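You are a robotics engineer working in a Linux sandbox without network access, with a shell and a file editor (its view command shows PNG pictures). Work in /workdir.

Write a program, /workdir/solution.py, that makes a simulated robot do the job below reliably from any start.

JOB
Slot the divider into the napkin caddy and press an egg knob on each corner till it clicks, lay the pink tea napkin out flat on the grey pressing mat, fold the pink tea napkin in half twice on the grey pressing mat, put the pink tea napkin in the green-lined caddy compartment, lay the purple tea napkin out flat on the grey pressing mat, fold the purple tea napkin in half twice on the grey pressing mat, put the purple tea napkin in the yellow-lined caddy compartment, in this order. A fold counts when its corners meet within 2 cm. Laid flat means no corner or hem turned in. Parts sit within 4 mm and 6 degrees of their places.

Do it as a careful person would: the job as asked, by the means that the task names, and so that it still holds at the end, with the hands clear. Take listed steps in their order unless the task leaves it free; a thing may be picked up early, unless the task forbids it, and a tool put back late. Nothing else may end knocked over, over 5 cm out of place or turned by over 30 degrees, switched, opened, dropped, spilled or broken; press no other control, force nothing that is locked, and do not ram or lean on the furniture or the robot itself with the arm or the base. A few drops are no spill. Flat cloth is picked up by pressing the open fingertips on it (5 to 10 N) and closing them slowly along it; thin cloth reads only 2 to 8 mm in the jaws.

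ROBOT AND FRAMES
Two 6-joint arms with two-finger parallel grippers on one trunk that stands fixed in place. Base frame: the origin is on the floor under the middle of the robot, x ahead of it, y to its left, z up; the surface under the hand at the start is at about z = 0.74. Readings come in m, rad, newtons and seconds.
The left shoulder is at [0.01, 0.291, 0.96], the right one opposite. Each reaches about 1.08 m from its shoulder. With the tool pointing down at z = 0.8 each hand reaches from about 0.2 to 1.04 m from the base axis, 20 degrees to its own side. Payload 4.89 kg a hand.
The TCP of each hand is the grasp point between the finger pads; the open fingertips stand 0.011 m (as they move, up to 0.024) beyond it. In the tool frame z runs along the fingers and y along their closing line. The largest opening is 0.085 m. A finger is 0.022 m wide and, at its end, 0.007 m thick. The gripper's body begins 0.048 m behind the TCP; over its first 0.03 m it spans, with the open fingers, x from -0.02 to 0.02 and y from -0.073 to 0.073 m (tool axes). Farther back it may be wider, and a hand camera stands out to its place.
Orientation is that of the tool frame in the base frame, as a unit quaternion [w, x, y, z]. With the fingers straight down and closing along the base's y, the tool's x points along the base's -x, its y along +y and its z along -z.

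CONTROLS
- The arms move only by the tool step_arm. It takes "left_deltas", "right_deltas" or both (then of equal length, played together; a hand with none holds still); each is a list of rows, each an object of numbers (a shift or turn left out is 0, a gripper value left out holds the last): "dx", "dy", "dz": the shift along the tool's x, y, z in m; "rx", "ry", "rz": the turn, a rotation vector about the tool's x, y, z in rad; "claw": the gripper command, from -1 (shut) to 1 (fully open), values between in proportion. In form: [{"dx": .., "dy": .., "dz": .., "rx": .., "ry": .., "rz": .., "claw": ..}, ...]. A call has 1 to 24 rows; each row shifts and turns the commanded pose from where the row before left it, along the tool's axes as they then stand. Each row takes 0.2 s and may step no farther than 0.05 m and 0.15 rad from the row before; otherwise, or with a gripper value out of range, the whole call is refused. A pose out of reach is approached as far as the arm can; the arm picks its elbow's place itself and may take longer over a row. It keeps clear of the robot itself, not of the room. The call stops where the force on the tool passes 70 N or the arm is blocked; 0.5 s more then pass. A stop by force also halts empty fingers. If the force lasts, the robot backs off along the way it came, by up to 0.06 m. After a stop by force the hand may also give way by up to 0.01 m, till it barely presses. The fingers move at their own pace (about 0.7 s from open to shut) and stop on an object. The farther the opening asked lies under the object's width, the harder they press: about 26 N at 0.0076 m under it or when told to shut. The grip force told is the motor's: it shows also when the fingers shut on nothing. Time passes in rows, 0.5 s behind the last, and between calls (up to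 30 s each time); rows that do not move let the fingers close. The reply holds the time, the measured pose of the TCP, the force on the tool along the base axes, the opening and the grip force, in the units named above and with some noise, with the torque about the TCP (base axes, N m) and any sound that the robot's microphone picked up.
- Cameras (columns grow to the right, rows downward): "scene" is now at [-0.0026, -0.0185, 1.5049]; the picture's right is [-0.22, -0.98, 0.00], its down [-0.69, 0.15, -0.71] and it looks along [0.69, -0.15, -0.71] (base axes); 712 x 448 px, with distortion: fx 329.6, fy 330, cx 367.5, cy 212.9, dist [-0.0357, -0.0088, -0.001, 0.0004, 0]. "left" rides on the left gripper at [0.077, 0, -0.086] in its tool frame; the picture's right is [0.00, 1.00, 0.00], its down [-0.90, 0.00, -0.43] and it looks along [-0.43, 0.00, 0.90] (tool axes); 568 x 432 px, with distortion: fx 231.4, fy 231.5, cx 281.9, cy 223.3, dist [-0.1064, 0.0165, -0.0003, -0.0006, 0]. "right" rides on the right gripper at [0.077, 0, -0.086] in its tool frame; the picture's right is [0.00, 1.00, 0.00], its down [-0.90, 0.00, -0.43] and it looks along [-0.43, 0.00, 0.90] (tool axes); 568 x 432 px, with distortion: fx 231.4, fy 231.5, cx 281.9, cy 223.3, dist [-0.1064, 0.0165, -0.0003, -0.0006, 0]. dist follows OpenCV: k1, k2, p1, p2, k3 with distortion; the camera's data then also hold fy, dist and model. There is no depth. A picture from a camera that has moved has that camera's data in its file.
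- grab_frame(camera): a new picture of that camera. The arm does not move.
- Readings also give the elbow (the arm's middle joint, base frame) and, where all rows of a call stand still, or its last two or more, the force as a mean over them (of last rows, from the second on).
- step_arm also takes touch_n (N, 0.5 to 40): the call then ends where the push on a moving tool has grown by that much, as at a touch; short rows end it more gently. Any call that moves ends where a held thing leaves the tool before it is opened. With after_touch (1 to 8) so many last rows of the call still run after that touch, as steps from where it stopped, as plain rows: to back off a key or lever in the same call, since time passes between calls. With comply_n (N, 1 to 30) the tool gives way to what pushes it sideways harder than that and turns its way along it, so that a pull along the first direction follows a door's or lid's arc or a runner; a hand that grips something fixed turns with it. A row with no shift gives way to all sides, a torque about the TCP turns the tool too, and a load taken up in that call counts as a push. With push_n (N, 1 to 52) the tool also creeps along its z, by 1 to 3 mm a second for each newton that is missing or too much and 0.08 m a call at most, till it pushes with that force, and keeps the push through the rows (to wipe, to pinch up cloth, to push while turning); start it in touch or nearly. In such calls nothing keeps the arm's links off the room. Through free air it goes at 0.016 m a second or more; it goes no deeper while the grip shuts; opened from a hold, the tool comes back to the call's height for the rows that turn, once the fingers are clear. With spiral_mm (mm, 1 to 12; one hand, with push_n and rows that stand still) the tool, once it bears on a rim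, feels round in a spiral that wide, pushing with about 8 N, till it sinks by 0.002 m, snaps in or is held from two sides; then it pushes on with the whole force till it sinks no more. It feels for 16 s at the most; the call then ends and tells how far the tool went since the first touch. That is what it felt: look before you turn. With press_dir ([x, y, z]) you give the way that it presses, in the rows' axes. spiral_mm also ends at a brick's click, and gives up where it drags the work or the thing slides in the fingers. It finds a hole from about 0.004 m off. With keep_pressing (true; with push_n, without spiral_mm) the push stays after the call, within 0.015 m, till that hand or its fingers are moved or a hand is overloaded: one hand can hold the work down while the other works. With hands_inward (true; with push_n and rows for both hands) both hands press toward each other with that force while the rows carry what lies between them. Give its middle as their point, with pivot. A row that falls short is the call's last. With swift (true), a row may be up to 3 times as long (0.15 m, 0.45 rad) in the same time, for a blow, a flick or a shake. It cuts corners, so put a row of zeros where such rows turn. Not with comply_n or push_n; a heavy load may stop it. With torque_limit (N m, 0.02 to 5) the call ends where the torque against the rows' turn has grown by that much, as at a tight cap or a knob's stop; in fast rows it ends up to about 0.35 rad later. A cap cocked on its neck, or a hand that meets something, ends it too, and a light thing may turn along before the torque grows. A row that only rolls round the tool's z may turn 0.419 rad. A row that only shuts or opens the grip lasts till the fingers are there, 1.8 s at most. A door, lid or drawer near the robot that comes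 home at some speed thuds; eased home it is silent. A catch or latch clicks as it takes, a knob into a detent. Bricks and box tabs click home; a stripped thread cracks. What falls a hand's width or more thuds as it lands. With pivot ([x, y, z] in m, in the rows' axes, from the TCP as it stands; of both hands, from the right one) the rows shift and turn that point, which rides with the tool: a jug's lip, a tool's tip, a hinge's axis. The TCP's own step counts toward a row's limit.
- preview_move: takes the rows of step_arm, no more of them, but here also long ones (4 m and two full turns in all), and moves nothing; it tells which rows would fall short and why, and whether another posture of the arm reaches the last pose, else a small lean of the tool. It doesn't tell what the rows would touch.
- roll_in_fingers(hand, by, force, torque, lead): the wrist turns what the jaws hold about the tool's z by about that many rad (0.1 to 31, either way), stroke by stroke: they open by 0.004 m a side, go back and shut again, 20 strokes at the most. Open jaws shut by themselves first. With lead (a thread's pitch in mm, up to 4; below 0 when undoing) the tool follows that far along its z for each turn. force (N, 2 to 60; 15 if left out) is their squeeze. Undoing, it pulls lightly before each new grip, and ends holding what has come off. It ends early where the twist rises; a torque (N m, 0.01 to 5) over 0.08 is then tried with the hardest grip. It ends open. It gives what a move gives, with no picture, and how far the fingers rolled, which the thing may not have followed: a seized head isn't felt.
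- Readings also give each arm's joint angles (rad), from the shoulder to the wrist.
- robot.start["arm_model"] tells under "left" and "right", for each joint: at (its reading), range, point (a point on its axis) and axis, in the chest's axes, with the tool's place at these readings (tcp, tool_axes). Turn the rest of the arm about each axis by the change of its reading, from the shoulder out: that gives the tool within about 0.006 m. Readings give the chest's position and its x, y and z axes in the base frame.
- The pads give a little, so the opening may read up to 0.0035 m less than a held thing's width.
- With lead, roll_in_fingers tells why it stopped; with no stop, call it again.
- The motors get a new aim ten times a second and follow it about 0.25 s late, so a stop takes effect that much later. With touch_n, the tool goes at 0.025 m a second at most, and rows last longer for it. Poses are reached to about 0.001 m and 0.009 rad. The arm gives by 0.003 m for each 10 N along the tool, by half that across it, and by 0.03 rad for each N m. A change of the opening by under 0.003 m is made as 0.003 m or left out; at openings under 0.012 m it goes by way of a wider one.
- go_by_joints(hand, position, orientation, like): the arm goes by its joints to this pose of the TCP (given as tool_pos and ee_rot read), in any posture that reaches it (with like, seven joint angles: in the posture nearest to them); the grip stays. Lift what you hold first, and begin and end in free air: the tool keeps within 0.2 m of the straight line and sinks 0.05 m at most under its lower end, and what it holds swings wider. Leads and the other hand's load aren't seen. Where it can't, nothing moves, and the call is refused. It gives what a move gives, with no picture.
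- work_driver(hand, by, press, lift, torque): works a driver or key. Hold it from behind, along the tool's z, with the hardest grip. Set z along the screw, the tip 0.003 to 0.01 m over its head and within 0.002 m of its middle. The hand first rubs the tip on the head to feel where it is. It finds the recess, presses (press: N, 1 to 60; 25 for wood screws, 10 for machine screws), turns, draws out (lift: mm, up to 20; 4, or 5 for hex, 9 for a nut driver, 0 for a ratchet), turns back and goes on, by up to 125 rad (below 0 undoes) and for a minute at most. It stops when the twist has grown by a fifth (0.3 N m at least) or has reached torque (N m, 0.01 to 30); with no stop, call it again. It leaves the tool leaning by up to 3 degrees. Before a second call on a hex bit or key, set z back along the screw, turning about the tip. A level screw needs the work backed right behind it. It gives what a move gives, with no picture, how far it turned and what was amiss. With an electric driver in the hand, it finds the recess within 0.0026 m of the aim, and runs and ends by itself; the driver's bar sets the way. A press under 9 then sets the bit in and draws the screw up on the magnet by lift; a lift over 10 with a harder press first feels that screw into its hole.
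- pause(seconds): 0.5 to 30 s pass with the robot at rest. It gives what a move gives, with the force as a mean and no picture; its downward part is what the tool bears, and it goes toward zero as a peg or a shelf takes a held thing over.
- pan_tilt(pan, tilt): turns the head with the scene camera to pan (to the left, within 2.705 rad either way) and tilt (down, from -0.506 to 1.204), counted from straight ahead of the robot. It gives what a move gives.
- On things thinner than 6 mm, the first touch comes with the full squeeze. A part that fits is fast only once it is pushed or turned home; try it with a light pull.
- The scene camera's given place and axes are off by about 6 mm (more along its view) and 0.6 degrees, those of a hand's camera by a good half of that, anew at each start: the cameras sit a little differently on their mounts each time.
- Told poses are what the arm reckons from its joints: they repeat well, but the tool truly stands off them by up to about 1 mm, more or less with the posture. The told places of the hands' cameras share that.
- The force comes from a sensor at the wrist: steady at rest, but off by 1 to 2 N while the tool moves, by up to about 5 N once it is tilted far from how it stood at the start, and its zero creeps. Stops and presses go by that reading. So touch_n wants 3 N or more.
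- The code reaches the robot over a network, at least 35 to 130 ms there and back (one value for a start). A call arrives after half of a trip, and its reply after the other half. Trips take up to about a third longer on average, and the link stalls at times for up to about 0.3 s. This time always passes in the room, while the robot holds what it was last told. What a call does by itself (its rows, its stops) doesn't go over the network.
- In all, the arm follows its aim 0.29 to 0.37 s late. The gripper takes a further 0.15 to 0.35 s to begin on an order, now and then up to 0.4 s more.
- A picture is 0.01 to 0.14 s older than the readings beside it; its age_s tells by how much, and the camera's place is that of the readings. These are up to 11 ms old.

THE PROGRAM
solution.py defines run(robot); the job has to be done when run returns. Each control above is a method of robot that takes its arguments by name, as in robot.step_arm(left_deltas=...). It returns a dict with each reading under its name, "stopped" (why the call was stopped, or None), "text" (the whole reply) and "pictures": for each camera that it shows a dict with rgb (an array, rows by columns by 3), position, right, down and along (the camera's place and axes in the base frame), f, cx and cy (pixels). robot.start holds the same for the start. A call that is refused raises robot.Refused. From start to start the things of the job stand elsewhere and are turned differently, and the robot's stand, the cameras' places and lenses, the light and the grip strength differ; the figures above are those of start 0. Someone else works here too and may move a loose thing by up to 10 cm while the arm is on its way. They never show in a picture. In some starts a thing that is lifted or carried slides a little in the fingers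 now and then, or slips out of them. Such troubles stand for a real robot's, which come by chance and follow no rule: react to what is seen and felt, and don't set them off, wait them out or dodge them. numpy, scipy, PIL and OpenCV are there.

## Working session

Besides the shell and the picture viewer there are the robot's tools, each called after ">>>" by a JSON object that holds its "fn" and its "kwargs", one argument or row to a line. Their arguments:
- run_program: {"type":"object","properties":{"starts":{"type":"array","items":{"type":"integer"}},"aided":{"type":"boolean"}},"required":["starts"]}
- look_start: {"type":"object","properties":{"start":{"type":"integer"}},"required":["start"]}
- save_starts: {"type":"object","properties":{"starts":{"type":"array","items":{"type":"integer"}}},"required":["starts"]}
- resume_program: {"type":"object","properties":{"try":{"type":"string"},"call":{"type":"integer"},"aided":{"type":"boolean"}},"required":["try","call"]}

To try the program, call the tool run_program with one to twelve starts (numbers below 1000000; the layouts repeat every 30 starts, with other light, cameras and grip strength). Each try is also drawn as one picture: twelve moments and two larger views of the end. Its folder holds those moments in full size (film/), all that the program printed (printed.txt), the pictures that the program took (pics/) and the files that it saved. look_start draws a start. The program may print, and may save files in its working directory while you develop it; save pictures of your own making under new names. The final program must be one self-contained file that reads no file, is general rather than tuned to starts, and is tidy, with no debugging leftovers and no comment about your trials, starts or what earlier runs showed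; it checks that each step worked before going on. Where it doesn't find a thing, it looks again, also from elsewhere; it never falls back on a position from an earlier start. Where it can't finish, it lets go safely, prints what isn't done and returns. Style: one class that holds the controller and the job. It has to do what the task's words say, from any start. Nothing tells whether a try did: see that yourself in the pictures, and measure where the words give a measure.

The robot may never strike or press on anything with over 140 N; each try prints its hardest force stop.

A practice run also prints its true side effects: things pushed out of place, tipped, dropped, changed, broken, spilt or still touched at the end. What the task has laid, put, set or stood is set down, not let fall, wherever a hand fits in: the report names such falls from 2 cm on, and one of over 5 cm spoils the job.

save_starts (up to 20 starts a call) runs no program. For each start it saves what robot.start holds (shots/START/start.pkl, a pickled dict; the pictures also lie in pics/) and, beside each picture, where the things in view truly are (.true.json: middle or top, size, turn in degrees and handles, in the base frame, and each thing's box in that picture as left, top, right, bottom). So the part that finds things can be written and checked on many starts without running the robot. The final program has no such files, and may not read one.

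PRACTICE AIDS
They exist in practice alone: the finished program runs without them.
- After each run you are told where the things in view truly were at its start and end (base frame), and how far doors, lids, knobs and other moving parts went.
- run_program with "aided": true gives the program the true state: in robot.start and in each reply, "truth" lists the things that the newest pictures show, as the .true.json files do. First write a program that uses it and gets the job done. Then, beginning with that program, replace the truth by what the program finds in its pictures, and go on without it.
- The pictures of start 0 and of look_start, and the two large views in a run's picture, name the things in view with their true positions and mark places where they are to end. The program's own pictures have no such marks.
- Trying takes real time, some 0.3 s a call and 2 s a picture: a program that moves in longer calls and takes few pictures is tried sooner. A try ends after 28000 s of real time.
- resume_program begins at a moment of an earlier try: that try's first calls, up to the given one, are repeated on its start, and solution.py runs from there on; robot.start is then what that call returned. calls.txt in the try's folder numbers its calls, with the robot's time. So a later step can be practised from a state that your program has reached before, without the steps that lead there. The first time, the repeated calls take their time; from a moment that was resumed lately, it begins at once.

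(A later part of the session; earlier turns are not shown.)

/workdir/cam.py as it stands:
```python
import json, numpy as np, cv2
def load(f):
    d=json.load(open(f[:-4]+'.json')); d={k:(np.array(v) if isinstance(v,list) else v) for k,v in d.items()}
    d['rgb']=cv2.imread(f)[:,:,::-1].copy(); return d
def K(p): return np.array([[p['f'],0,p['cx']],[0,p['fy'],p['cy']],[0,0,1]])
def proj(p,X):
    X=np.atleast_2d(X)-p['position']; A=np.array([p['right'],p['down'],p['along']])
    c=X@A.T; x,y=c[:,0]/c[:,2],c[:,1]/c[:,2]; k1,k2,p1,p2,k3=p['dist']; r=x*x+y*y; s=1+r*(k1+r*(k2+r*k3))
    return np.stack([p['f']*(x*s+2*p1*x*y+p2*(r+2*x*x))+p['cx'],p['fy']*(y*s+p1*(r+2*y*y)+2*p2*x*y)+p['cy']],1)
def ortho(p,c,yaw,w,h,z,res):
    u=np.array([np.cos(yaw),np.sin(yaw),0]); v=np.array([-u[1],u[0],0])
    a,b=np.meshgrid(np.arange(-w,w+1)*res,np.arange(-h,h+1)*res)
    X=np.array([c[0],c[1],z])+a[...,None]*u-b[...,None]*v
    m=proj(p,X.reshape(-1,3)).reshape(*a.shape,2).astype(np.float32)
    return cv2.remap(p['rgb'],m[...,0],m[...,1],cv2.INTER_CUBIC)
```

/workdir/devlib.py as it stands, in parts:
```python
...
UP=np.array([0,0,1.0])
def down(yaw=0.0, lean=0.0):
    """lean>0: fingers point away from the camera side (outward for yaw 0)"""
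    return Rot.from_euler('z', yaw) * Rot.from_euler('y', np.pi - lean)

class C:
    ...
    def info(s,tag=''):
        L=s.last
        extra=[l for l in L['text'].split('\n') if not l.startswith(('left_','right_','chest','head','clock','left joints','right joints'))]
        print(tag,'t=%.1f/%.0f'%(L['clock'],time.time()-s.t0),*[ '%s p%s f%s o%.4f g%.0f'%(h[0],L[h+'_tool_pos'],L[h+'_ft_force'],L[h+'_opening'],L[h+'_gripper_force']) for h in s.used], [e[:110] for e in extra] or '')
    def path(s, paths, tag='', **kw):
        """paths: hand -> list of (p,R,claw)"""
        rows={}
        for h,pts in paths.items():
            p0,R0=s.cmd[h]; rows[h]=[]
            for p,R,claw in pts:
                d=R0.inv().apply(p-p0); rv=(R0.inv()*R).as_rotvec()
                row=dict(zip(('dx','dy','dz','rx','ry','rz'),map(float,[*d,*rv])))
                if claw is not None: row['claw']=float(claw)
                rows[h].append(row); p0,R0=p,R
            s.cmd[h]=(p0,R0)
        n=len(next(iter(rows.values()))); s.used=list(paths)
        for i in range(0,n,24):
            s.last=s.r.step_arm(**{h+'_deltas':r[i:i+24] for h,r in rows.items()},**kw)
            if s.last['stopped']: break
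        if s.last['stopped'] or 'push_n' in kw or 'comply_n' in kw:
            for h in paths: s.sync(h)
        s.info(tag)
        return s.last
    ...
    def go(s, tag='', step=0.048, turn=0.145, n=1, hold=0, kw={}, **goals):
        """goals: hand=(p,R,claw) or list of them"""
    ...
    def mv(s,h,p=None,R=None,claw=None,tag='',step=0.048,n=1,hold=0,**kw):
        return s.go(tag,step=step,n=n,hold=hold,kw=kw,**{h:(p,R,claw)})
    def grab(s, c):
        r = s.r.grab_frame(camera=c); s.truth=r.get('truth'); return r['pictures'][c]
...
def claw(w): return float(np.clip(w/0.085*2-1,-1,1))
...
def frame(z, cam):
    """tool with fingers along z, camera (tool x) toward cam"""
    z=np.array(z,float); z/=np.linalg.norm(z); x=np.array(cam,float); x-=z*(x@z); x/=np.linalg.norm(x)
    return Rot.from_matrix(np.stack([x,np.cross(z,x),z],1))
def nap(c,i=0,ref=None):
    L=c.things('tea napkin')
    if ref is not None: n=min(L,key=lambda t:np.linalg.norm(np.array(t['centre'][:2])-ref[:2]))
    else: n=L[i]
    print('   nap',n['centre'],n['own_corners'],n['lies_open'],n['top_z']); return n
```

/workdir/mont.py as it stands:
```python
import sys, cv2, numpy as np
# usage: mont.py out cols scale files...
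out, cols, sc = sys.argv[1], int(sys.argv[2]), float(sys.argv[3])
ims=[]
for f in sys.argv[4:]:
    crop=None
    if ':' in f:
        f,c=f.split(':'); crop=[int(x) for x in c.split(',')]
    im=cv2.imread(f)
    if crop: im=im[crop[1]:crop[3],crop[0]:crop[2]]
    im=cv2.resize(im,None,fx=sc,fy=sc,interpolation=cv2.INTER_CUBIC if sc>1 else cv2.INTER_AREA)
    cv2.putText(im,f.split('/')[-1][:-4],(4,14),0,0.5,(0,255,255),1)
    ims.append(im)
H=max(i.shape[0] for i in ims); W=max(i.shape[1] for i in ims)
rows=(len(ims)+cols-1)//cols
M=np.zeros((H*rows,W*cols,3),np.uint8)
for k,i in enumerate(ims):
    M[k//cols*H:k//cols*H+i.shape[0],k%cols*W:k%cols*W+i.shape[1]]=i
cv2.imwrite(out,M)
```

View /workdir/tmp/a.png

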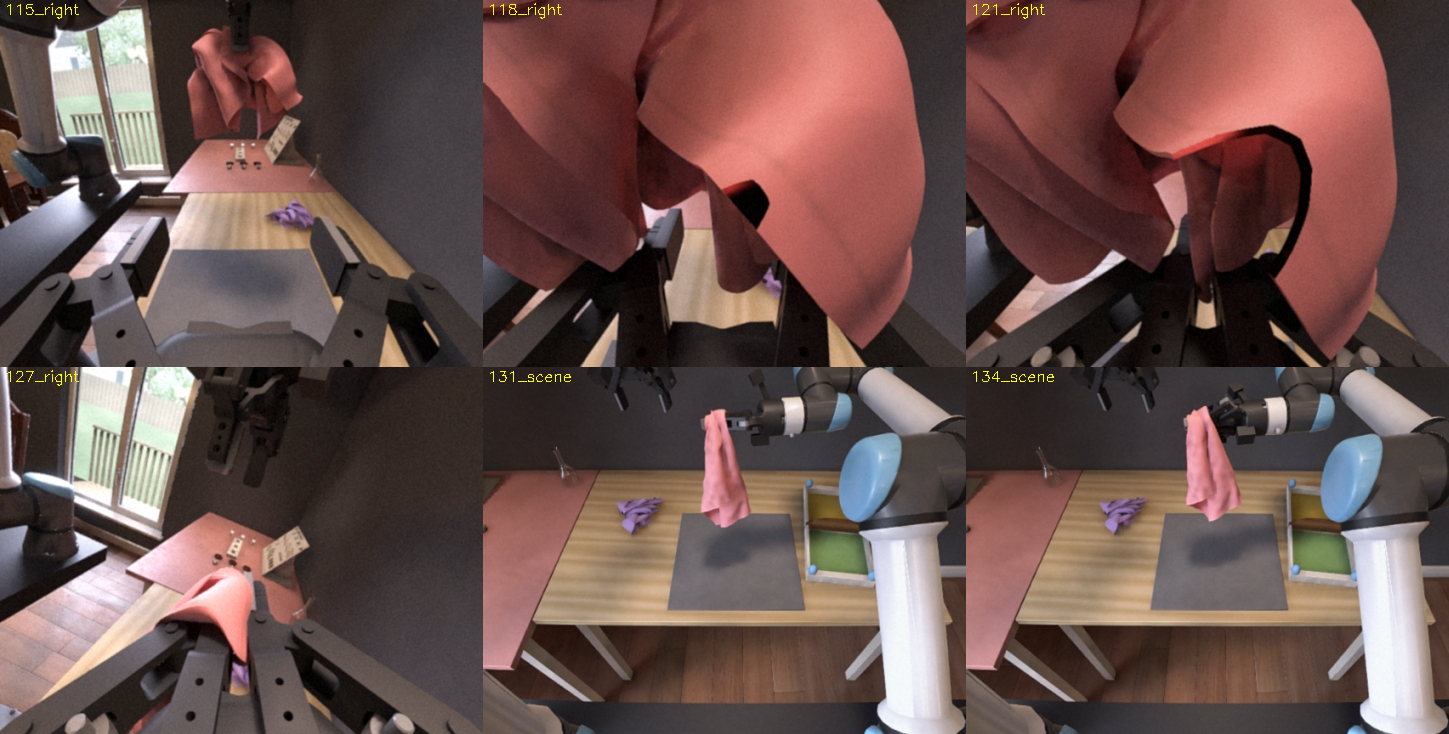

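```bash
cd /workdir; tail -22 runs/008_start2/calls.txt | tr '\n' ';'; python3 - <<'EOF'
s=open('devlib.py').read()
s=s.replace("if not l.startswith(('left_','right_','chest','head','clock','left joints','right joints'))]","if not l.startswith(('left_','right_','chest','head','clock','left joints allow','right joints allow'))]")
s=s.replace("[e[:110] for e in extra] or '')","[e[:200] for e in extra] or '', 'STOP '+str(L['stopped'])[:200] if L['stopped'] and not extra else '')")
s=s.replace("            if s.last['stopped']: break\n","            if s.last['stopped']: break\n            if i+24<n: s.info('part')\n")
open('devlib.py','w').write(s)
EOF
cat > e2.py <<'EOF'
def run(robot):
    c=C(robot); print(c.last['text'])
    c.mv('left',[0.55,0.35,1.15],down(),hold=1); print(c.last['text'])
    c.mv('right',[0.6,-0.02,1.22],down(np.pi/2),hold=1); print(c.last['text'])
    c.mv('left',[0.6,0.25,0.98],frame([0,-1,0],UP),1,hold=1)
    c.grab('left');c.grab('right'); c.grab('scene'); nap(c)
    for a in (0.8,0,-0.8):
        c.mv('right',None,down(a),hold=1); c.grab('left');c.grab('scene'); nap(c)
EOF
cat devlib.py e2.py > solution.py
```

```text
87 140.2 s step_arm;88 145.7 s step_arm;89 148.8 s step_arm;90 148.9 s grab_frame;91 148.9 s grab_frame;92 151.1 s step_arm;93 151.1 s grab_frame;94 156.8 s step_arm;95 156.9 s grab_frame;96 158.8 s step_arm;97 160.9 s step_arm;98 162.2 s step_arm;99 163.7 s step_arm;100 163.8 s grab_frame;101 163.8 s grab_frame;102 163.9 s grab_frame;103 166.0 s step_arm;104 166.1 s grab_frame;105 166.1 s grab_frame;106 168.3 s step_arm;107 168.3 s grab_frame;108 168.4 s grab_frame;
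```

>>> {"fn": "resume_program", "kwargs": {
  "try": "runs/008_start2",
  "call": 98,
  "aided": true
}}

```text
start 2: the program ran to its end; ended at 176 s after 15 calls; force stops 0; side effects: nc pink napkin is still touched; picture: runs/009_start2/film.png
truly, at the start (base frame, m): napkin caddy middle [0.704, -0.336, 0.76], turned -97.0 degrees; caddy divider middle [0.677, -0.044, 0.771], turned -86.0 degrees; egg knob middle [0.633, -0.05, 0.76], turned 84.0 degrees; egg knob middle [0.46, 0.0, 0.76], turned 44.0 degrees; egg knob middle [0.568, -0.091, 0.76], turned 28.0 degrees; egg knob middle [0.632, 0.128, 0.76], turned -126.0 degrees; tea napkin middle [0.491, 0.344, 0.76], its own corners [[0.537, 0.441, 0.742], [0.51, 0.34, 0.741], [0.443, 0.229, 0.741], [0.511, 0.358, 0.785]], 20% lying open; grey pressing mat top [0.603, -0.008, 0.745], turned -90.0 degrees; green-lined caddy compartment top [0.609, -0.324, 0.748], turned -97.0 degrees; tea napkin middle [0.789, 0.329, 0.757], its own corners [[0.682, 0.341, 0.752], [0.764, 0.299, 0.741], [0.88, 0.268, 0.741], [0.781, 0.383, 0.741]], 19% lying open; yellow-lined caddy compartment top [0.8, -0.347, 0.748], turned -97.0 degrees
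truly, at the end (base frame, m): napkin caddy middle [0.704, -0.336, 0.76], turned -97.0 degrees; caddy divider middle [0.705, -0.335, 0.778], turned -97.0 degrees; egg knob middle [0.888, -0.444, 0.788], turned 78.0 degrees; egg knob middle [0.499, -0.394, 0.789], turned 37.0 degrees; egg knob middle [0.909, -0.277, 0.788], turned 36.0 degrees; egg knob middle [0.52, -0.228, 0.788], turned -125.0 degrees; tea napkin middle [0.603, 0.022, 1.077], its own corners [[0.609, 0.047, 1.175], [0.601, 0.036, 1.051], [0.611, 0.02, 0.888], [0.623, -0.018, 0.994]], 12% lying open; grey pressing mat top [0.603, -0.008, 0.745], turned -90.0 degrees; green-lined caddy compartment top [0.609, -0.324, 0.748], turned -97.0 degrees; tea napkin middle [0.789, 0.329, 0.757], its own corners [[0.682, 0.341, 0.752], [0.764, 0.299, 0.741], [0.88, 0.268, 0.741], [0.781, 0.383, 0.741]], 19% lying open; yellow-lined caddy compartment top [0.8, -0.348, 0.748], turned -97.0 degrees
, 0.0461, 1.1674]
right_ee_rot: [-0.43, 0.357, 0.615, 0.556]
right_ft_force: [0.3, -3.5, -0.6]
right_moment: [0.09, -0.01, -0.13]
right_opening: 0.0017
right_gripper_force: 3.0
right_joint angles: [0.152, 0.735, 0.0, 0.887, -0.499, -0.021, -0.934]
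right_elbow: [0.3411, -0.3699, 1.2749]
left joints allow a turn about the tool's z of: [2.793, -3.142]
chest position: [-0.0001, -0.0, 0.9599]
chest axes: [[1.0, 0.0001, 0.0], [-0.0001, 1.0, 0.0001], [0.0, -0.0001, 1.0]]
head pan, tilt: [-0.007, 0.871]
 t=165.3/10 r p[0.625, 0.0468, 1.1676] f[1.0, -3.2, -0.2] o0.0017 g3 ['right hand out of reach, approached as far as the arm can: row 1 (row 1: joint 4 at its end (1 is at the shoulder); short by 0.005 m and 0.122 rad)'] 
clock: 165.3
left_tool_pos: [0.5506, 0.3499, 1.151]
left_ee_rot: [0.0, 0.001, 1.0, 0.0]
left_ft_force: [-0.1, -0.4, -0.6]
left_moment: [0.06, -0.04, -0.01]
left_opening: 0.0597
left_gripper_force: 0.1
left_joint angles: [-0.133, -0.035, 0.0, 1.585, 1.55, 1.571, -0.134]
left_elbow: [0.0461, 0.4111, 1.3851]
right_tool_pos: [0.625, 0.0468, 1.1676]
right_ee_rot: [-0.428, 0.356, 0.617, 0.556]
right_ft_force: [1.0, -3.2, -0.2]
right_moment: [0.04, -0.02, -0.05]
right_opening: 0.0017
right_gripper_force: 3.2
right_joint angles: [0.152, 0.77, 0.0, 0.843, -0.639, -0.024, -1.072]
right_elbow: [0.351, -0.3679, 1.2651]
right hand out of reach, approached as far as the arm can: row 1 (row 1: joint 4 at its end (1 is at the shoulder); short by 0.005 m and 0.122 rad)
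right joints allow a turn about the tool's z of: [4.538, -1.92]
chest position: [0.0, -0.0, 0.9599]
chest axes: [[1.0, 0.0, -0.0001], [0.0, 1.0, 0.0], [0.0001, 0.0, 1.0]]
head pan, tilt: [-0.007, 0.871]
 t=169.2/21 l p[0.5999, 0.2502, 0.9807] f[0.3, -2.4, 1.5] o0.0851 g0  
   nap [0.604, 0.042, 1.026] [[0.632, 0.05, 1.15], [0.591, 0.044, 1.002], [0.623, 0.091, 0.837], [0.626, 0.06, 0.933]] 0.11 1.19
 t=171.6/32 r p[0.6253, 0.0472, 1.1677] f[1.7, -3.0, -0.6] o0.0017 g3  
   nap [0.599, 0.032, 1.044] [[0.618, 0.048, 1.15], [0.589, 0.041, 1.022], [0.629, 0.052, 0.852], [0.63, 0.03, 0.951]] 0.11 1.197
 t=173.8/42 r p[0.6254, 0.0469, 1.1674] f[1.4, -3.4, -0.4] o0.0017 g3  
   nap [0.603, 0.022, 1.063] [[0.608, 0.047, 1.161], [0.601, 0.035, 1.035], [0.623, 0.02, 0.871], [0.631, -0.001, 0.975]] 0.12 1.204
 t=176.1/52 r p[0.6256, 0.047, 1.1673] f[1.2, -3.4, 0.3] o0.0017 g3  
   nap [0.603, 0.022, 1.077] [[0.609, 0.047, 1.175], [0.601, 0.036, 1.051], [0.611, 0.019, 0.888], [0.623, -0.018, 0.994]] 0.12 1.206
```

```bash
cd /workdir
python3 -c "
import pickle,numpy as np
np.set_printoptions(precision=4,suppress=True)
for s in (1,2):
  d=pickle.load(open(f'shots/{s}/start.pkl','rb'))
  for h in ('left','right'):
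    m=d['arm_model'][h]; P=np.array(m['point']); A=np.array(m['axis']); q=m['at']
    sg=1 if h=='right' else -1
    a=q[0]*A[0][2]; r=np.array([np.cos(a),np.sin(a),0]); t=np.array([-np.sin(a),np.cos(a),0])
    B=np.array([r,t,[0,0,1]])
    print(h,q); print((np.vstack([P,m['tcp']])-P[0])@B.T); print(A@B.T)
"
```

```text
left [0.15184, 0.23894, 0.0, 1.62525, 1.86541, 1.5701, 0.15254]
[[ 0.      0.      0.    ]
 [-0.     -0.138   0.    ]
 [-0.     -0.138   0.    ]
 [ 0.1005 -0.007   0.4129]
 [ 0.4758 -0.007   0.2996]
 [ 0.4758 -0.134   0.2996]
 [ 0.5759 -0.134   0.1997]
 [ 0.5761 -0.1341  0.0577]]
[[ 0.      0.     -1.    ]
 [-0.0001  1.      0.    ]
 [ 0.      0.      0.    ]
 [-0.0001  1.      0.    ]
 [ 0.0001 -1.      0.    ]
 [ 1.      0.0001  0.0012]
 [-0.0012  0.0006  1.    ]]
right [-0.01902, 0.25552, 0.0, 1.67918, 1.93522, 1.57115, -0.01955]
[[ 0.      0.      0.    ]
 [-0.      0.138   0.    ]
 [-0.      0.138   0.    ]
 [ 0.1075  0.0069  0.4112]
 [ 0.4738  0.007   0.2717]
 [ 0.4738  0.1339  0.2717]
 [ 0.5739  0.1339  0.1717]
 [ 0.574   0.1339  0.0297]]
[[ 0.      0.      1.    ]
 [-0.      1.      0.    ]
 [ 0.      0.      0.    ]
 [-0.      1.      0.    ]
 [ 0.     -1.      0.    ]
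 [-1.     -0.     -0.0005]
 [ 0.0005 -0.0003 -1.    ]]
left [0.1227, 0.1309, 0.0, 1.7017, 1.83242, 1.57027, 0.12339]
[[ 0.      0.      0.    ]
 [-0.     -0.138   0.    ]
 [-0.     -0.138   0.    ]
 [ 0.0555 -0.007   0.4214]
 [ 0.4341 -0.007   0.3199]
 [ 0.4341 -0.1341  0.3199]
 [ 0.5341 -0.134   0.2199]
 [ 0.5341 -0.1341  0.0779]]
[[ 0.      0.     -1.    ]
 [ 0.0001  1.      0.    ]
 [ 0.      0.      0.    ]
 [ 0.0001  1.      0.    ]
 [-0.0001 -1.      0.    ]
 [ 1.     -0.0001 -0.0001]
 [ 0.0001  0.0004  1.    ]]
right [0.05341, 0.06789, 0.0, 1.72247, 1.78931, 1.57097, 0.05393]
[[ 0.      0.      0.    ]
 [-0.      0.138   0.    ]
 [-0.      0.138   0.    ]
 [ 0.0288  0.007   0.424 ]
 [ 0.4115  0.007   0.3386]
 [ 0.4114  0.134   0.3386]
 [ 0.5113  0.134   0.2385]
 [ 0.5112  0.134   0.0965]]
[[ 0.     0.     1.   ]
 [-0.     1.     0.   ]
 [ 0.     0.     0.   ]
 [-0.     1.     0.   ]
 [ 0.    -1.     0.   ]
 [-1.    -0.     0.001]
 [-0.001 -0.    -1.   ]]
```

```bash
cd /workdir
cat >> devlib.py <<'EOF'
def tip(w): return 0.0245-0.0135*(w/0.085)**2.6
def pinch(c,h,p,R,w=0.03,f=7,z0=0.745,pics=True,rows=2):
    c.mv(h,[p[0],p[1],z0+0.06],R,claw(w))
    c.mv(h,[p[0],p[1],z0+0.035])
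    c.mv(h,[p[0],p[1],z0+0.005],touch_n=4,tag='touch')
    if pics: c.grab(h)
    c.go('pinch',kw=dict(push_n=f),**{h:[(None,None,claw(x)) for x in np.linspace(w,0,rows+1)]})
    if pics: c.grab(h)
EOF
cat > e2.py <<'EOF'
def run(robot):
    c=C(robot); c.grab('scene')
    n=nap(c); cs=np.array(n['own_corners']); k=cs[2]
    d=np.array([0.30,0.95,0]); d/=np.linalg.norm(d)
    p=k+d*0.024
    R=down(np.arctan2(d[1],d[0])-np.pi)
    pinch(c,'left',p,R,w=0.022,z0=0.74)
    c.go(left=[([p[0],p[1],1.0],),([0.6,0.0,1.2],down())],right=[([0.45,-0.35,1.0],down(0.5,0.5)),([0.45,-0.17,0.95],down(0.85,1.2))],hold=2)
    c.grab('left'); c.grab('right'); c.grab('scene'); nap(c)
    if c.last['left_opening']<0.0005: return
    for a in (1.2,):
        c.mv('left',None,down(a),hold=1); c.grab('right');c.grab('scene'); nap(c)
    c.go(left=[([0.6,-0.12,1.2],),([0.6,-0.12,1.10],)],right=[([0.45,-0.4,1.05],down(0,0)),([0.45,-0.45,1.05],)])
    c.mv('left',[0.6,0.22,0.785],step=0.04)
    c.grab('scene'); nap(c)
    c.mv('right',[0.62,-0.03,0.98],down(0,-0.3)); c.grab('right')
EOF
cat devlib.py e2.py > solution.py
```

```text
(no output)
```

>>> {"fn": "resume_program", "kwargs": {
  "try": "runs/006_start2",
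  "call": 75,
  "aided": true
}}

```text
start 2: the program ran to its end; ended at 149 s after 19 calls; force stops 0; side effects: nc pink napkin is still touched; picture: runs/010_start2/film.png
truly, at the start (base frame, m): napkin caddy middle [0.704, -0.336, 0.76], turned -97.0 degrees; caddy divider middle [0.677, -0.044, 0.771], turned -86.0 degrees; egg knob middle [0.633, -0.05, 0.76], turned 84.0 degrees; egg knob middle [0.46, 0.0, 0.76], turned 44.0 degrees; egg knob middle [0.568, -0.091, 0.76], turned 28.0 degrees; egg knob middle [0.632, 0.128, 0.76], turned -126.0 degrees; tea napkin middle [0.491, 0.344, 0.76], its own corners [[0.537, 0.441, 0.742], [0.51, 0.34, 0.741], [0.443, 0.229, 0.741], [0.511, 0.358, 0.785]], 20% lying open; grey pressing mat top [0.603, -0.008, 0.745], turned -90.0 degrees; green-lined caddy compartment top [0.609, -0.324, 0.748], turned -97.0 degrees; tea napkin middle [0.789, 0.329, 0.757], its own corners [[0.682, 0.341, 0.752], [0.764, 0.299, 0.741], [0.88, 0.268, 0.741], [0.781, 0.383, 0.741]], 19% lying open; yellow-lined caddy compartment top [0.8, -0.347, 0.748], turned -97.0 degrees
truly, at the end (base frame, m): napkin caddy middle [0.704, -0.336, 0.76], turned -97.0 degrees; caddy divider middle [0.705, -0.335, 0.778], turned -97.0 degrees; egg knob middle [0.499, -0.394, 0.789], turned 37.0 degrees; egg knob middle [0.909, -0.277, 0.788], turned 36.0 degrees; egg knob middle [0.52, -0.228, 0.788], turned -125.0 degrees; tea napkin middle [0.565, 0.079, 0.75], its own corners [[0.439, -0.074, 0.746], [0.58, 0.03, 0.746], [0.676, 0.269, 0.74], [0.542, 0.011, 0.746]], 42% lying open; grey pressing mat top [0.603, -0.008, 0.745], turned -90.0 degrees; green-lined caddy compartment top [0.609, -0.324, 0.748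], turned -97.0 degrees; tea napkin middle [0.789, 0.329, 0.757], its own corners [[0.682, 0.341, 0.752], [0.764, 0.299, 0.741], [0.88, 0.268, 0.741], [0.781, 0.383, 0.741]], 19% lying open; yellow-lined caddy compartment top [0.8, -0.348, 0.748], turned -97.0 degrees
   nap [0.491, 0.344, 0.76] [[0.537, 0.441, 0.742], [0.51, 0.34, 0.741], [0.443, 0.229, 0.741], [0.511, 0.358, 0.785]] 0.2 0.805
 t=123.6/3 l p[0.4502, 0.2519, 0.8002] f[-0.1, 0.4, -0.1] o0.0221 g0  
 t=124.5/5 l p[0.4497, 0.2518, 0.7752] f[0.9, 0.9, 0.7] o0.0221 g0  
touch t=126.0/8 l p[0.4502, 0.2521, 0.7654] f[-0.2, 0.4, 1.4] o0.0221 g0 ["stopped in row 1 (left hand): the force on the tool changed by as much as was asked; the commanded pose now lies on the row's line, as far along as the tool got"] 
pinch t=132.7/31 l p[0.45, 0.2517, 0.7654] f[0.5, -0.3, 0.8] o0.0020 g11  
 t=136.5/50 l p[0.5671, 0.0568, 1.1512] f[0.6, 0.4, -0.3] o0.0020 g11 r p[0.4496, -0.2233, 0.9648] f[1.1, -2.8, -0.8] o0.0505 g0 ["right hand out of reach, approached as far as the arm can: row 15 (row 15: the arm would meet the robot's body; short by 0.012 m and 0.052 rad)"] 
   nap [0.548, 0.061, 0.935] [[0.545, 0.069, 0.746], [0.603, 0.033, 0.881], [0.585, 0.049, 1.122], [0.563, 0.043, 0.857]] 0.09 1.134
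 t=139.4/61 l p[0.5668, 0.057, 1.151] f[0.1, 0.6, -0.3] o0.0020 g11  
   nap [0.552, 0.043, 0.934] [[0.526, 0.047, 0.746], [0.587, 0.101, 0.88], [0.578, 0.069, 1.121], [0.575, 0.064, 0.857]] 0.09 1.134
 t=142.9/70 l p[0.5161, -0.0519, 1.051] f[0.4, 0.1, -0.2] o0.0020 g10 r p[0.4417, -0.4874, 1.1001] f[-0.6, 0.0, 1.1] o0.0505 g0  
 t=146.0/80 l p[0.6614, 0.2538, 0.7651] f[-7.0, -13.6, 62.3] o0.0020 g11  
   nap [0.565, 0.079, 0.75] [[0.439, -0.074, 0.746], [0.58, 0.03, 0.746], [0.676, 0.269, 0.74], [0.542, 0.01, 0.746]] 0.42 0.766
 t=148.9/91 r p[0.6317, -0.1001, 0.949] f[-0.7, 0.1, 1.4] o0.0505 g0
```

```bash
cd /workdir/runs/010_start2/pics; ls *.png | tr '\n' ' '; python3 /workdir/mont.py /workdir/tmp/a.png 3 0.85 $(ls *_left.png | tail -n 3|head -2) $(ls *_right.png | tail -n 3) $(ls *_scene.png | tail -n 1 | sed 's/$/:70,0,638,432/')
```

```text
097_scene.png 101_left.png 104_left.png 106_left.png 107_right.png 108_scene.png 110_right.png 111_scene.png 114_scene.png 116_right.png 
```

View /workdir/tmp/a.png

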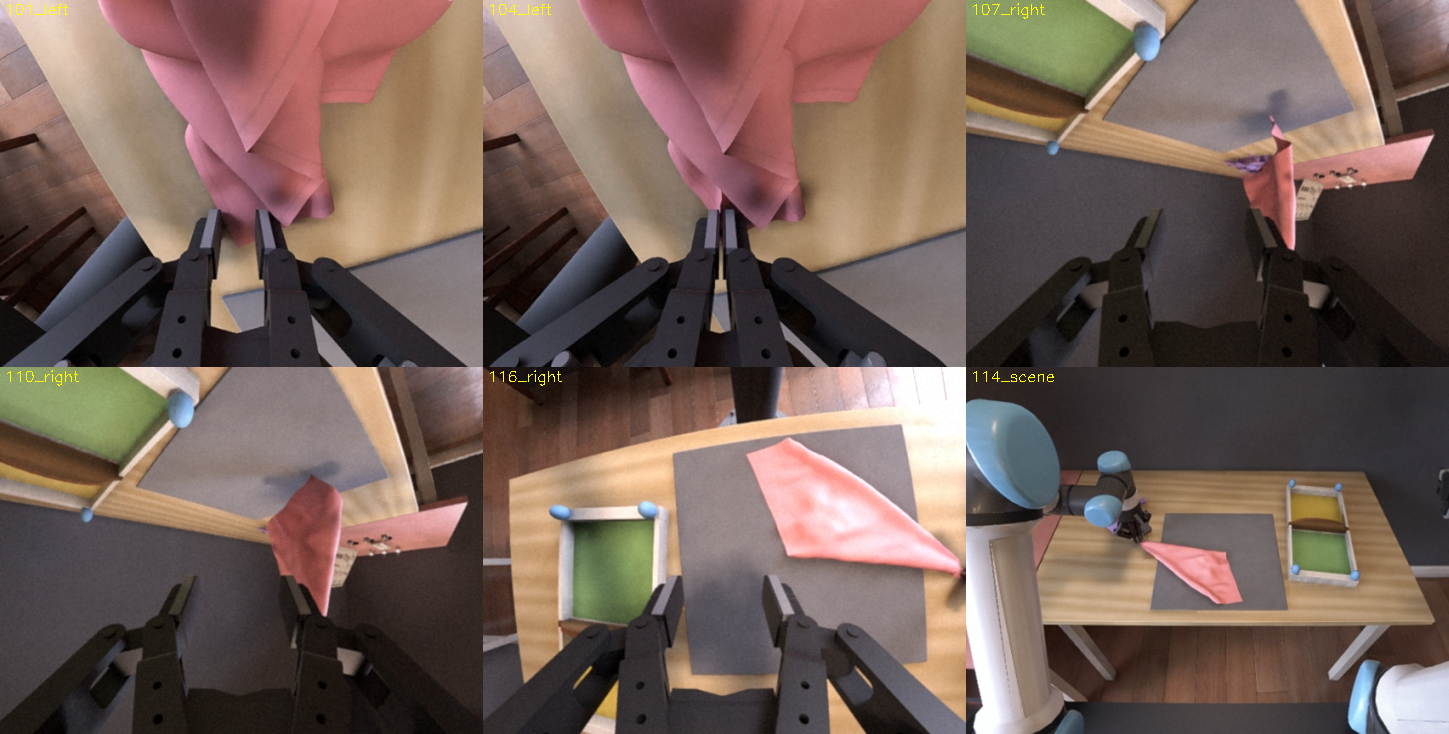

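```bash
cd /workdir
cat > truth.py <<'EOF'
import json, numpy as np
def things(s):
    th={}
    for c in ['scene','left','right']:
        for t in json.load(open(f'/workdir/shots/{s%30}/pics/000_{c}.true.json'))['things']:
            th[(t['name'],tuple(t.get('centre',t.get('top'))))]=t
    return lambda n:[t for (m,c),t in sorted(th.items()) if m==n]
EOF
python3 -c "
from truth import *
from scipy.spatial.transform import Rotation as Rot
def reach(sg,p,yaw,lean):
    R=Rot.from_euler('z',yaw)*Rot.from_euler('y',np.pi-lean); z=R.apply([0,0,1])
    W=np.array(p)-0.242*z-[0.06,-0.42*sg,0.96]
    a=np.arctan2(W[1],W[0])-sg*np.arcsin(0.134/np.hypot(*W[:2])); t=np.array([-np.sin(a),np.cos(a),0])
    e=np.cross(z,t); e/=np.linalg.norm(e)
    return np.linalg.norm(W-0.1*e-sg*0.134*t)
for s in range(30):
    g=things(s); c=g('napkin caddy')[0]; y=np.radians(c['yaw']); u=np.array([np.cos(y),np.sin(y),0]); v=np.array([-u[1],u[0],0])
    out=[]
    for a in (1,-1):
        for b in (1,-1):
            p=np.array(c['centre'])+a*0.085*u+b*0.196*v
            yaw=np.arctan2(p[1]+0.42,p[0]-0.06)-0.13
            L=[l for l in np.arange(0,1.2,0.05) if max(reach(1,[p[0],p[1],z],yaw,l) for z in (0.79,0.84))<0.805]
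            if not L or L[0]>0: out.append((round(float(np.hypot(p[0]-0.06,p[1]+0.42)),3),round(float(L[0]),2) if L else None))
    print(s,out)
"
```

```text
0 [(0.994, 0.4)]
1 []
2 []
3 []
4 []
5 []
6 []
7 []
8 [(0.984, 0.35), (0.986, 0.35)]
9 [(0.937, 0.15), (0.955, 0.2)]
10 [(0.917, 0.05)]
11 []
12 []
13 [(1.047, 0.75), (1.018, 0.55)]
14 [(0.946, 0.2)]
15 []
16 []
17 []
18 []
19 [(0.909, 0.05)]
20 []
21 []
22 []
23 []
24 [(0.929, 0.1)]
25 []
26 []
27 [(0.913, 0.05)]
28 [(1.005, 0.45), (0.945, 0.2)]
29 []<string>:7: RuntimeWarning: invalid value encountered in arcsin
```

```bash
cd /workdir; mkdir -p src; cat > src/00_head.py <<'EOF'
"""Assemble the napkin caddy, then flatten, fold and stow two tea napkins.

A hand's pose is (x, y, z, yaw, lean): yaw turns the downward tool about the
vertical, lean tips it about the closing line, away from the camera's side.
"""
import cv2
import numpy as np
from scipy.optimize import least_squares
from scipy.spatial.transform import Rotation

HANDS = ("left", "right")
SIDE = {"left": 1.0, "right": -1.0}

# Arm and gripper geometry (m).
SHOULDER = (0.06, 0.42, 0.96)
ARM_SPAN, ARM_OFFSET, WRIST_LINK, TOOL_LENGTH = 0.806, 0.134, 0.1, 0.242
HAND_CAMERA = np.array([0.077, 0.0, -0.086])
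JAW = 0.085
TIP = 0.0245

# The things of the job (m).
TABLE_Z, MAT_Z, MAT_HALF = 0.740, 0.745, 0.19
RIM_Z, LINING_Z, PEG_Z = 0.773, 0.748, 0.7765
CADDY_HALF = (0.206, 0.098)
PEG = (0.196, 0.085)
COMPARTMENT = 0.096
DIVIDER_HALF, DIVIDER_THICK, DIVIDER_TOP = 0.098, 0.010, 0.797
EGG_RADIUS, EGG_Z = 0.0122, 0.760
NAPKIN = 0.30


class Job:
    """The controller and the job."""

    class Stuck(Exception):
        """A step cannot be finished."""

    def __init__(self, robot):
        self.robot = robot
        self.reading = robot.start
        self.aim, self.pose = {}, {}
        for hand in HANDS:
            self.pose[hand] = np.zeros(5)
            self.resync(hand)
        self.mount = {camera: np.zeros(6) for camera in ("scene",) + HANDS}
        self.mat = None
        self.caddy = None

EOF
cat > src/10_motion.py <<'EOF'
    # ------------------------------------------------------------ geometry

    @staticmethod
    def wrap(angle, period=2 * np.pi):
        return (angle + period / 2) % period - period / 2

    @staticmethod
    def heading(angle):
        return np.array([np.cos(angle), np.sin(angle)])

    @staticmethod
    def bearing(vector):
        return float(np.arctan2(vector[1], vector[0]))

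    @staticmethod
    def unit(vector):
        return vector / max(np.linalg.norm(vector), 1e-9)

    @staticmethod
    def across(vector):
        return np.array([-vector[1], vector[0]])

    @staticmethod
    def rotation(yaw, lean):
        return Rotation.from_euler("ZY", [yaw, np.pi - lean])

    def placed(self, frame, points):
        """Points given in a frame (x, y, yaw) on the table, in the base frame."""
        points = np.array(points, float)
        along = self.heading(frame[2])
        points[..., :2] = frame[:2] + points[..., :1] * along + points[..., 1:2] * self.across(along)
        return points

    def outward(self, hand, point):
        """Bearing of the arm's plane when the hand stands over a point."""
        offset = np.asarray(point[:2]) - [SHOULDER[0], SIDE[hand] * SHOULDER[1]]
        return self.bearing(offset) + SIDE[hand] * np.arcsin(min(ARM_OFFSET / np.linalg.norm(offset), 1.0))

    def reachable(self, hand, pose):
        tool = self.rotation(*pose[3:5]).apply([0, 0, 1.0])
        wrist = np.asarray(pose[:3]) - TOOL_LENGTH * tool
        plane = self.outward(hand, wrist)
        normal = np.append(self.across(self.heading(plane)), 0.0)
        link = np.cross(tool, normal)
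        if np.linalg.norm(link) < 0.5 or abs(pose[3] - plane) > 2.9:
            return False
        shoulder = np.array(SHOULDER) * [1, SIDE[hand], 1]
        span = wrist - WRIST_LINK * self.unit(link) + SIDE[hand] * ARM_OFFSET * normal - shoulder
        return 0.2 < np.linalg.norm(span) < ARM_SPAN

    def within_reach(self, hand, pose):
        """The pose, drawn toward the shoulder as far as it needs."""
        pose = np.array(pose, float)
        for _ in range(60):
            if self.reachable(hand, pose):
                break
            pose[:2] -= 0.01 * self.heading(self.outward(hand, pose))
        return pose

    # -------------------------------------------------------------- motion

    def measured(self, hand):
        w, x, y, z = self.reading[hand + "_ee_rot"]
        return np.array(self.reading[hand + "_tool_pos"]), Rotation.from_quat([x, y, z, w])

    def opening(self, hand):
        return self.reading[hand + "_opening"]

    def resync(self, hand):
        """Take the commanded pose to be the measured one."""
        position, rotation = self.aim[hand] = self.measured(hand)
        closing, tool = rotation.apply([[0, 1.0, 0], [0, 0, 1.0]])
        yaw = self.bearing(closing) - np.pi / 2
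        yaw = self.pose[hand][3] + self.wrap(yaw - self.pose[hand][3])
        self.pose[hand] = np.array([*position, yaw, np.arctan2(tool[:2] @ self.heading(yaw), -tool[2])])

    def move(self, paths, jaws=None, step=0.048, rest=0, **options):
        """Take each hand through its poses, in step with the other; True if all rows ran."""
        paths = {hand: np.vstack([self.pose[hand], path]) for hand, path in paths.items()}
        legs = np.array([np.diff(path, axis=0) for path in paths.values()])
        counts = np.maximum(np.linalg.norm(legs[..., :3], axis=2) / step,
                            np.linalg.norm(legs[..., 3:], axis=2) / 0.135).max(axis=0)
        counts = np.maximum(np.ceil(counts - 1e-6), 1).astype(int)
        stations = {}
        for hand, path in paths.items():
            parts = [np.linspace(a, b, n + 1)[1:] for a, b, n in zip(path, path[1:], counts)]
            stations[hand] = np.vstack(parts + [path[-1]] * rest)
        total = counts.sum() + rest
        for first in range(0, total, 24):
            if not self.play({hand: rows[first:first + 24] for hand, rows in stations.items()}, jaws, options):
                return False
        return True

    def play(self, stations, jaws, options):
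        """One step_arm call with a row for each station; jaws is one width or one a row."""
        deltas = {}
        for hand, poses in stations.items():
            rows = deltas[hand + "_deltas"] = []
            for index, pose in enumerate(poses):
                position, rotation = self.aim[hand]
                self.aim[hand] = (pose[:3], self.rotation(*pose[3:]))
                shift = rotation.inv().apply(pose[:3] - position)
                turn = (rotation.inv() * self.aim[hand][1]).as_rotvec()
                rows.append(dict(zip(("dx", "dy", "dz", "rx", "ry", "rz"), map(float, [*shift, *turn]))))
                if jaws is not None:
                    width = np.broadcast_to(jaws, len(poses))[index]
                    rows[-1]["claw"] = float(np.clip(2 * width / JAW - 1, -1, 1))
            self.pose[hand] = np.array(poses[-1])
        self.reading = self.robot.step_arm(**deltas, **options)
        whole = not self.reading["stopped"] and "out of reach" not in self.reading["text"]
        for hand in stations:
            astray = np.linalg.norm(self.measured(hand)[0] - self.aim[hand][0]) > 0.004
            free = np.linalg.norm(self.reading[hand + "_ft_force"]) < 5.0
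            if not whole or (astray and free):
                self.resync(hand)
        return whole

    def arrive(self, hand, pose, jaws=None):
        """Go to a pose and take out what the readings show to be left over."""
        pose = np.array(pose, float)
        self.move({hand: [pose]}, jaws, rest=1)
        for _ in range(3):
            position, rotation = self.measured(hand)
            turn = (rotation.inv() * self.rotation(*pose[3:])).magnitude()
            if np.linalg.norm(position - pose[:3]) < 0.0006 and turn < 0.007:
                break
            self.resync(hand)
            self.move({hand: [pose]}, rest=1)

    def shifted(self, hand, dz):
        return self.pose[hand] + [0, 0, dz, 0, 0]

    def set_jaws(self, hands, width):
        self.move({hand: [self.pose[hand]] for hand in hands}, width)

    def travel(self, goals, jaws=None, clearance=0.90):
        """Go to poses by way of a height that clears everything on the table."""
        paths = {}
        for hand, goal in goals.items():
            start, over = self.pose[hand].copy(), np.array(goal, float)
            start[2], over[2] = max(start[2], clearance), max(over[2], clearance)
            paths[hand] = [self.within_reach(hand, start), self.within_reach(hand, over), goal]
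        return self.move(paths, jaws, rest=1)

    def parking(self, hand):
        return np.array([0.46, SIDE[hand] * 0.56, 1.08, 0.0, 0.0])

    def park(self, hands=HANDS):
        away = {hand: self.parking(hand) for hand in hands
                if np.linalg.norm(self.pose[hand] - self.parking(hand)) > 0.02}
        if away:
            self.travel(away)

EOF
cat > src/20_camera.py <<'EOF'
    # ------------------------------------------------------------- cameras

    def shoot(self, camera):
        return dict(self.robot.grab_frame(camera=camera)["pictures"][camera], name=camera)

    def viewpoint(self, hand, target, height, yaw):
        """A pose from which the hand's camera sees a point clear of the fingers."""
        for back in np.arange(0.0, 0.5, 0.01):
            offset = back * self.heading(self.outward(hand, target))
            lean = np.arctan2(offset @ self.heading(yaw), height) - 0.1
            lens = np.append(np.asarray(target[:2]) - offset, MAT_Z + height)
            pose = np.array([*(lens - self.rotation(yaw, lean).apply(HAND_CAMERA)), yaw, lean])
            if self.reachable(hand, pose):
                break
        return pose

    def look(self, hand, target, height, yaw):
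        self.travel({hand: self.viewpoint(hand, target, height, yaw)})
        return self.shoot(hand)

    def lens(self, picture):
        """The camera's place and axes (rows: right, down, along), with its mount's error taken out."""
        axes = np.array([picture["right"], picture["down"], picture["along"]])
        error = self.mount[picture["name"]]
        return picture["position"] + error[:3] @ axes, Rotation.from_rotvec(error[3:]).as_matrix() @ axes

    def project(self, picture, points):
        """Pixels of points in the base frame; those outside the lens's field get (-1, -1)."""
        position, axes = self.lens(picture)
        local = (np.asarray(points) - position) @ axes.T
        x, y = (local[..., i] / np.maximum(local[..., 2], 1e-3) for i in (0, 1))
        k1, k2, p1, p2, k3 = picture["dist"]
        r2 = x * x + y * y
        gain = 1 + r2 * (k1 + r2 * (k2 + r2 * k3))
        u = picture["f"] * (x * gain + 2 * p1 * x * y + p2 * (r2 + 2 * x * x)) + picture["cx"]
        v = picture["fy"] * (y * gain + 2 * p2 * x * y + p1 * (r2 + 2 * y * y)) + picture["cy"]
        return np.where((r2 < 3.2)[..., None], np.stack([u, v], axis=-1), -1.0)

    def on_plane(self, picture, pixels, z):
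        """Where the rays of pixels meet the level z."""
        matrix = np.array([[picture["f"], 0, picture["cx"]], [0, picture["fy"], picture["cy"]], [0, 0, 1.0]])
        pixels = np.asarray(pixels, float)
        flat = cv2.undistortPointsIter(pixels.reshape(-1, 1, 2), matrix, np.asarray(picture["dist"], float),
                                       None, None, (cv2.TERM_CRITERIA_COUNT, 30, 0))[:, 0]
        position, axes = self.lens(picture)
        rays = np.column_stack([flat, np.ones(len(flat))]) @ axes
        return (position + rays * ((z - position[2]) / rays[:, 2:]))[:, :2].reshape(pixels.shape)

EOF
cat > src/99_run.py <<'EOF'

def run(robot):
    Job(robot).run()
EOF
cat > dev.py <<'EOF'

import time
np.set_printoptions(precision=4, suppress=True, linewidth=170)
class Spy:
    def __init__(s, robot):
        s.r=robot; s.start=robot.start; s.Refused=robot.Refused; s.truth=robot.start.get('truth'); s.t0=time.time(); s.quiet=False
        if 'left_tool_pos' not in s.start: s.start=robot.pause(seconds=0.5)
    def __getattr__(s, n):
        f=getattr(s.r,n)
        def g(**k):
            L=f(**k)
            if n=='grab_frame': s.truth=L.get('truth')
            if n=='step_arm' and not s.quiet:
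                used=[h for h in HANDS if h+'_deltas' in k]
                extra=[l[:120] for l in L['text'].split('\n') if not l.startswith(('left_','right_','chest','head','clock','left joints allow','right joints allow'))]
                print('  . t=%.1f/%.0f n%d'%(L['clock'],time.time()-s.t0,len(k[used[0]+'_deltas'])),*['%s p%s f%s o%.4f g%.0f'%(h[0],L[h+'_tool_pos'],L[h+'_ft_force'],L[h+'_opening'],L[h+'_gripper_force']) for h in used],{a:b for a,b in k.items() if 'deltas' not in a} or '',extra or '')
            return L
        return g
    def things(s,n): return [t for t in (s.truth or []) if t['name']==n]
    def nap(s,ref=None):
        L=s.things('tea napkin')
        if ref is not None and L: L=[min(L,key=lambda t:np.linalg.norm(np.array(t['centre'][:2])-ref[:2]))]
        for n in L: print('   TRUE nap',n['centre'],n['own_corners'],n['lies_open'],n['top_z'])
        return L[0] if L else None
EOF
cat > build.sh <<'EOF'
#!/bin/bash
# build.sh            -> final program ; build.sh exp.py -> dev program
cd /workdir
if [ -z "$1" ]; then cat src/*.py > solution.py; else cat $(ls src/*.py | grep -v 99_run) dev.py "$@" > solution.py; fi
python3 -m py_compile solution.py
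EOF
chmod +x build.sh
cat > e3.py <<'EOF'
def run(robot):
    r=Spy(robot); j=Job(r); g=r.things
    mat=np.array(g('grey pressing mat')[0]['top']); cad=g('napkin caddy')[0]; c=np.array(cad['centre'])
    naps=[np.array(t['centre']) for t in g('tea napkin')]
    dv=g('caddy divider')[0]
    j.park(['right'])
    for n in naps: j.look('left',n,0.26,j.outward('left',n))
    for dy,h in ((-1.0,0.40),(0,0.33),(1.0,0.40)): j.look('left',mat,h,j.outward('left',mat)+dy)
    j.park(['left']); j.shoot('scene')
    for dy,h in ((1.0,0.40),(0,0.33),(-1.0,0.40)): j.look('right',mat,h,j.outward('right',mat)+dy)
    y=np.radians(dv['yaw']); j.look('right',dv['centre'],0.24,j.wrap(y+np.pi/2,np.pi))
    y=j.wrap(np.radians(cad['yaw'])+np.pi/2,np.pi)
    j.look('right',c,0.30,y+np.pi/2)
    j.look('right',c,0.36,y)
EOF
./build.sh e3.py
```

```text
(no output)
```

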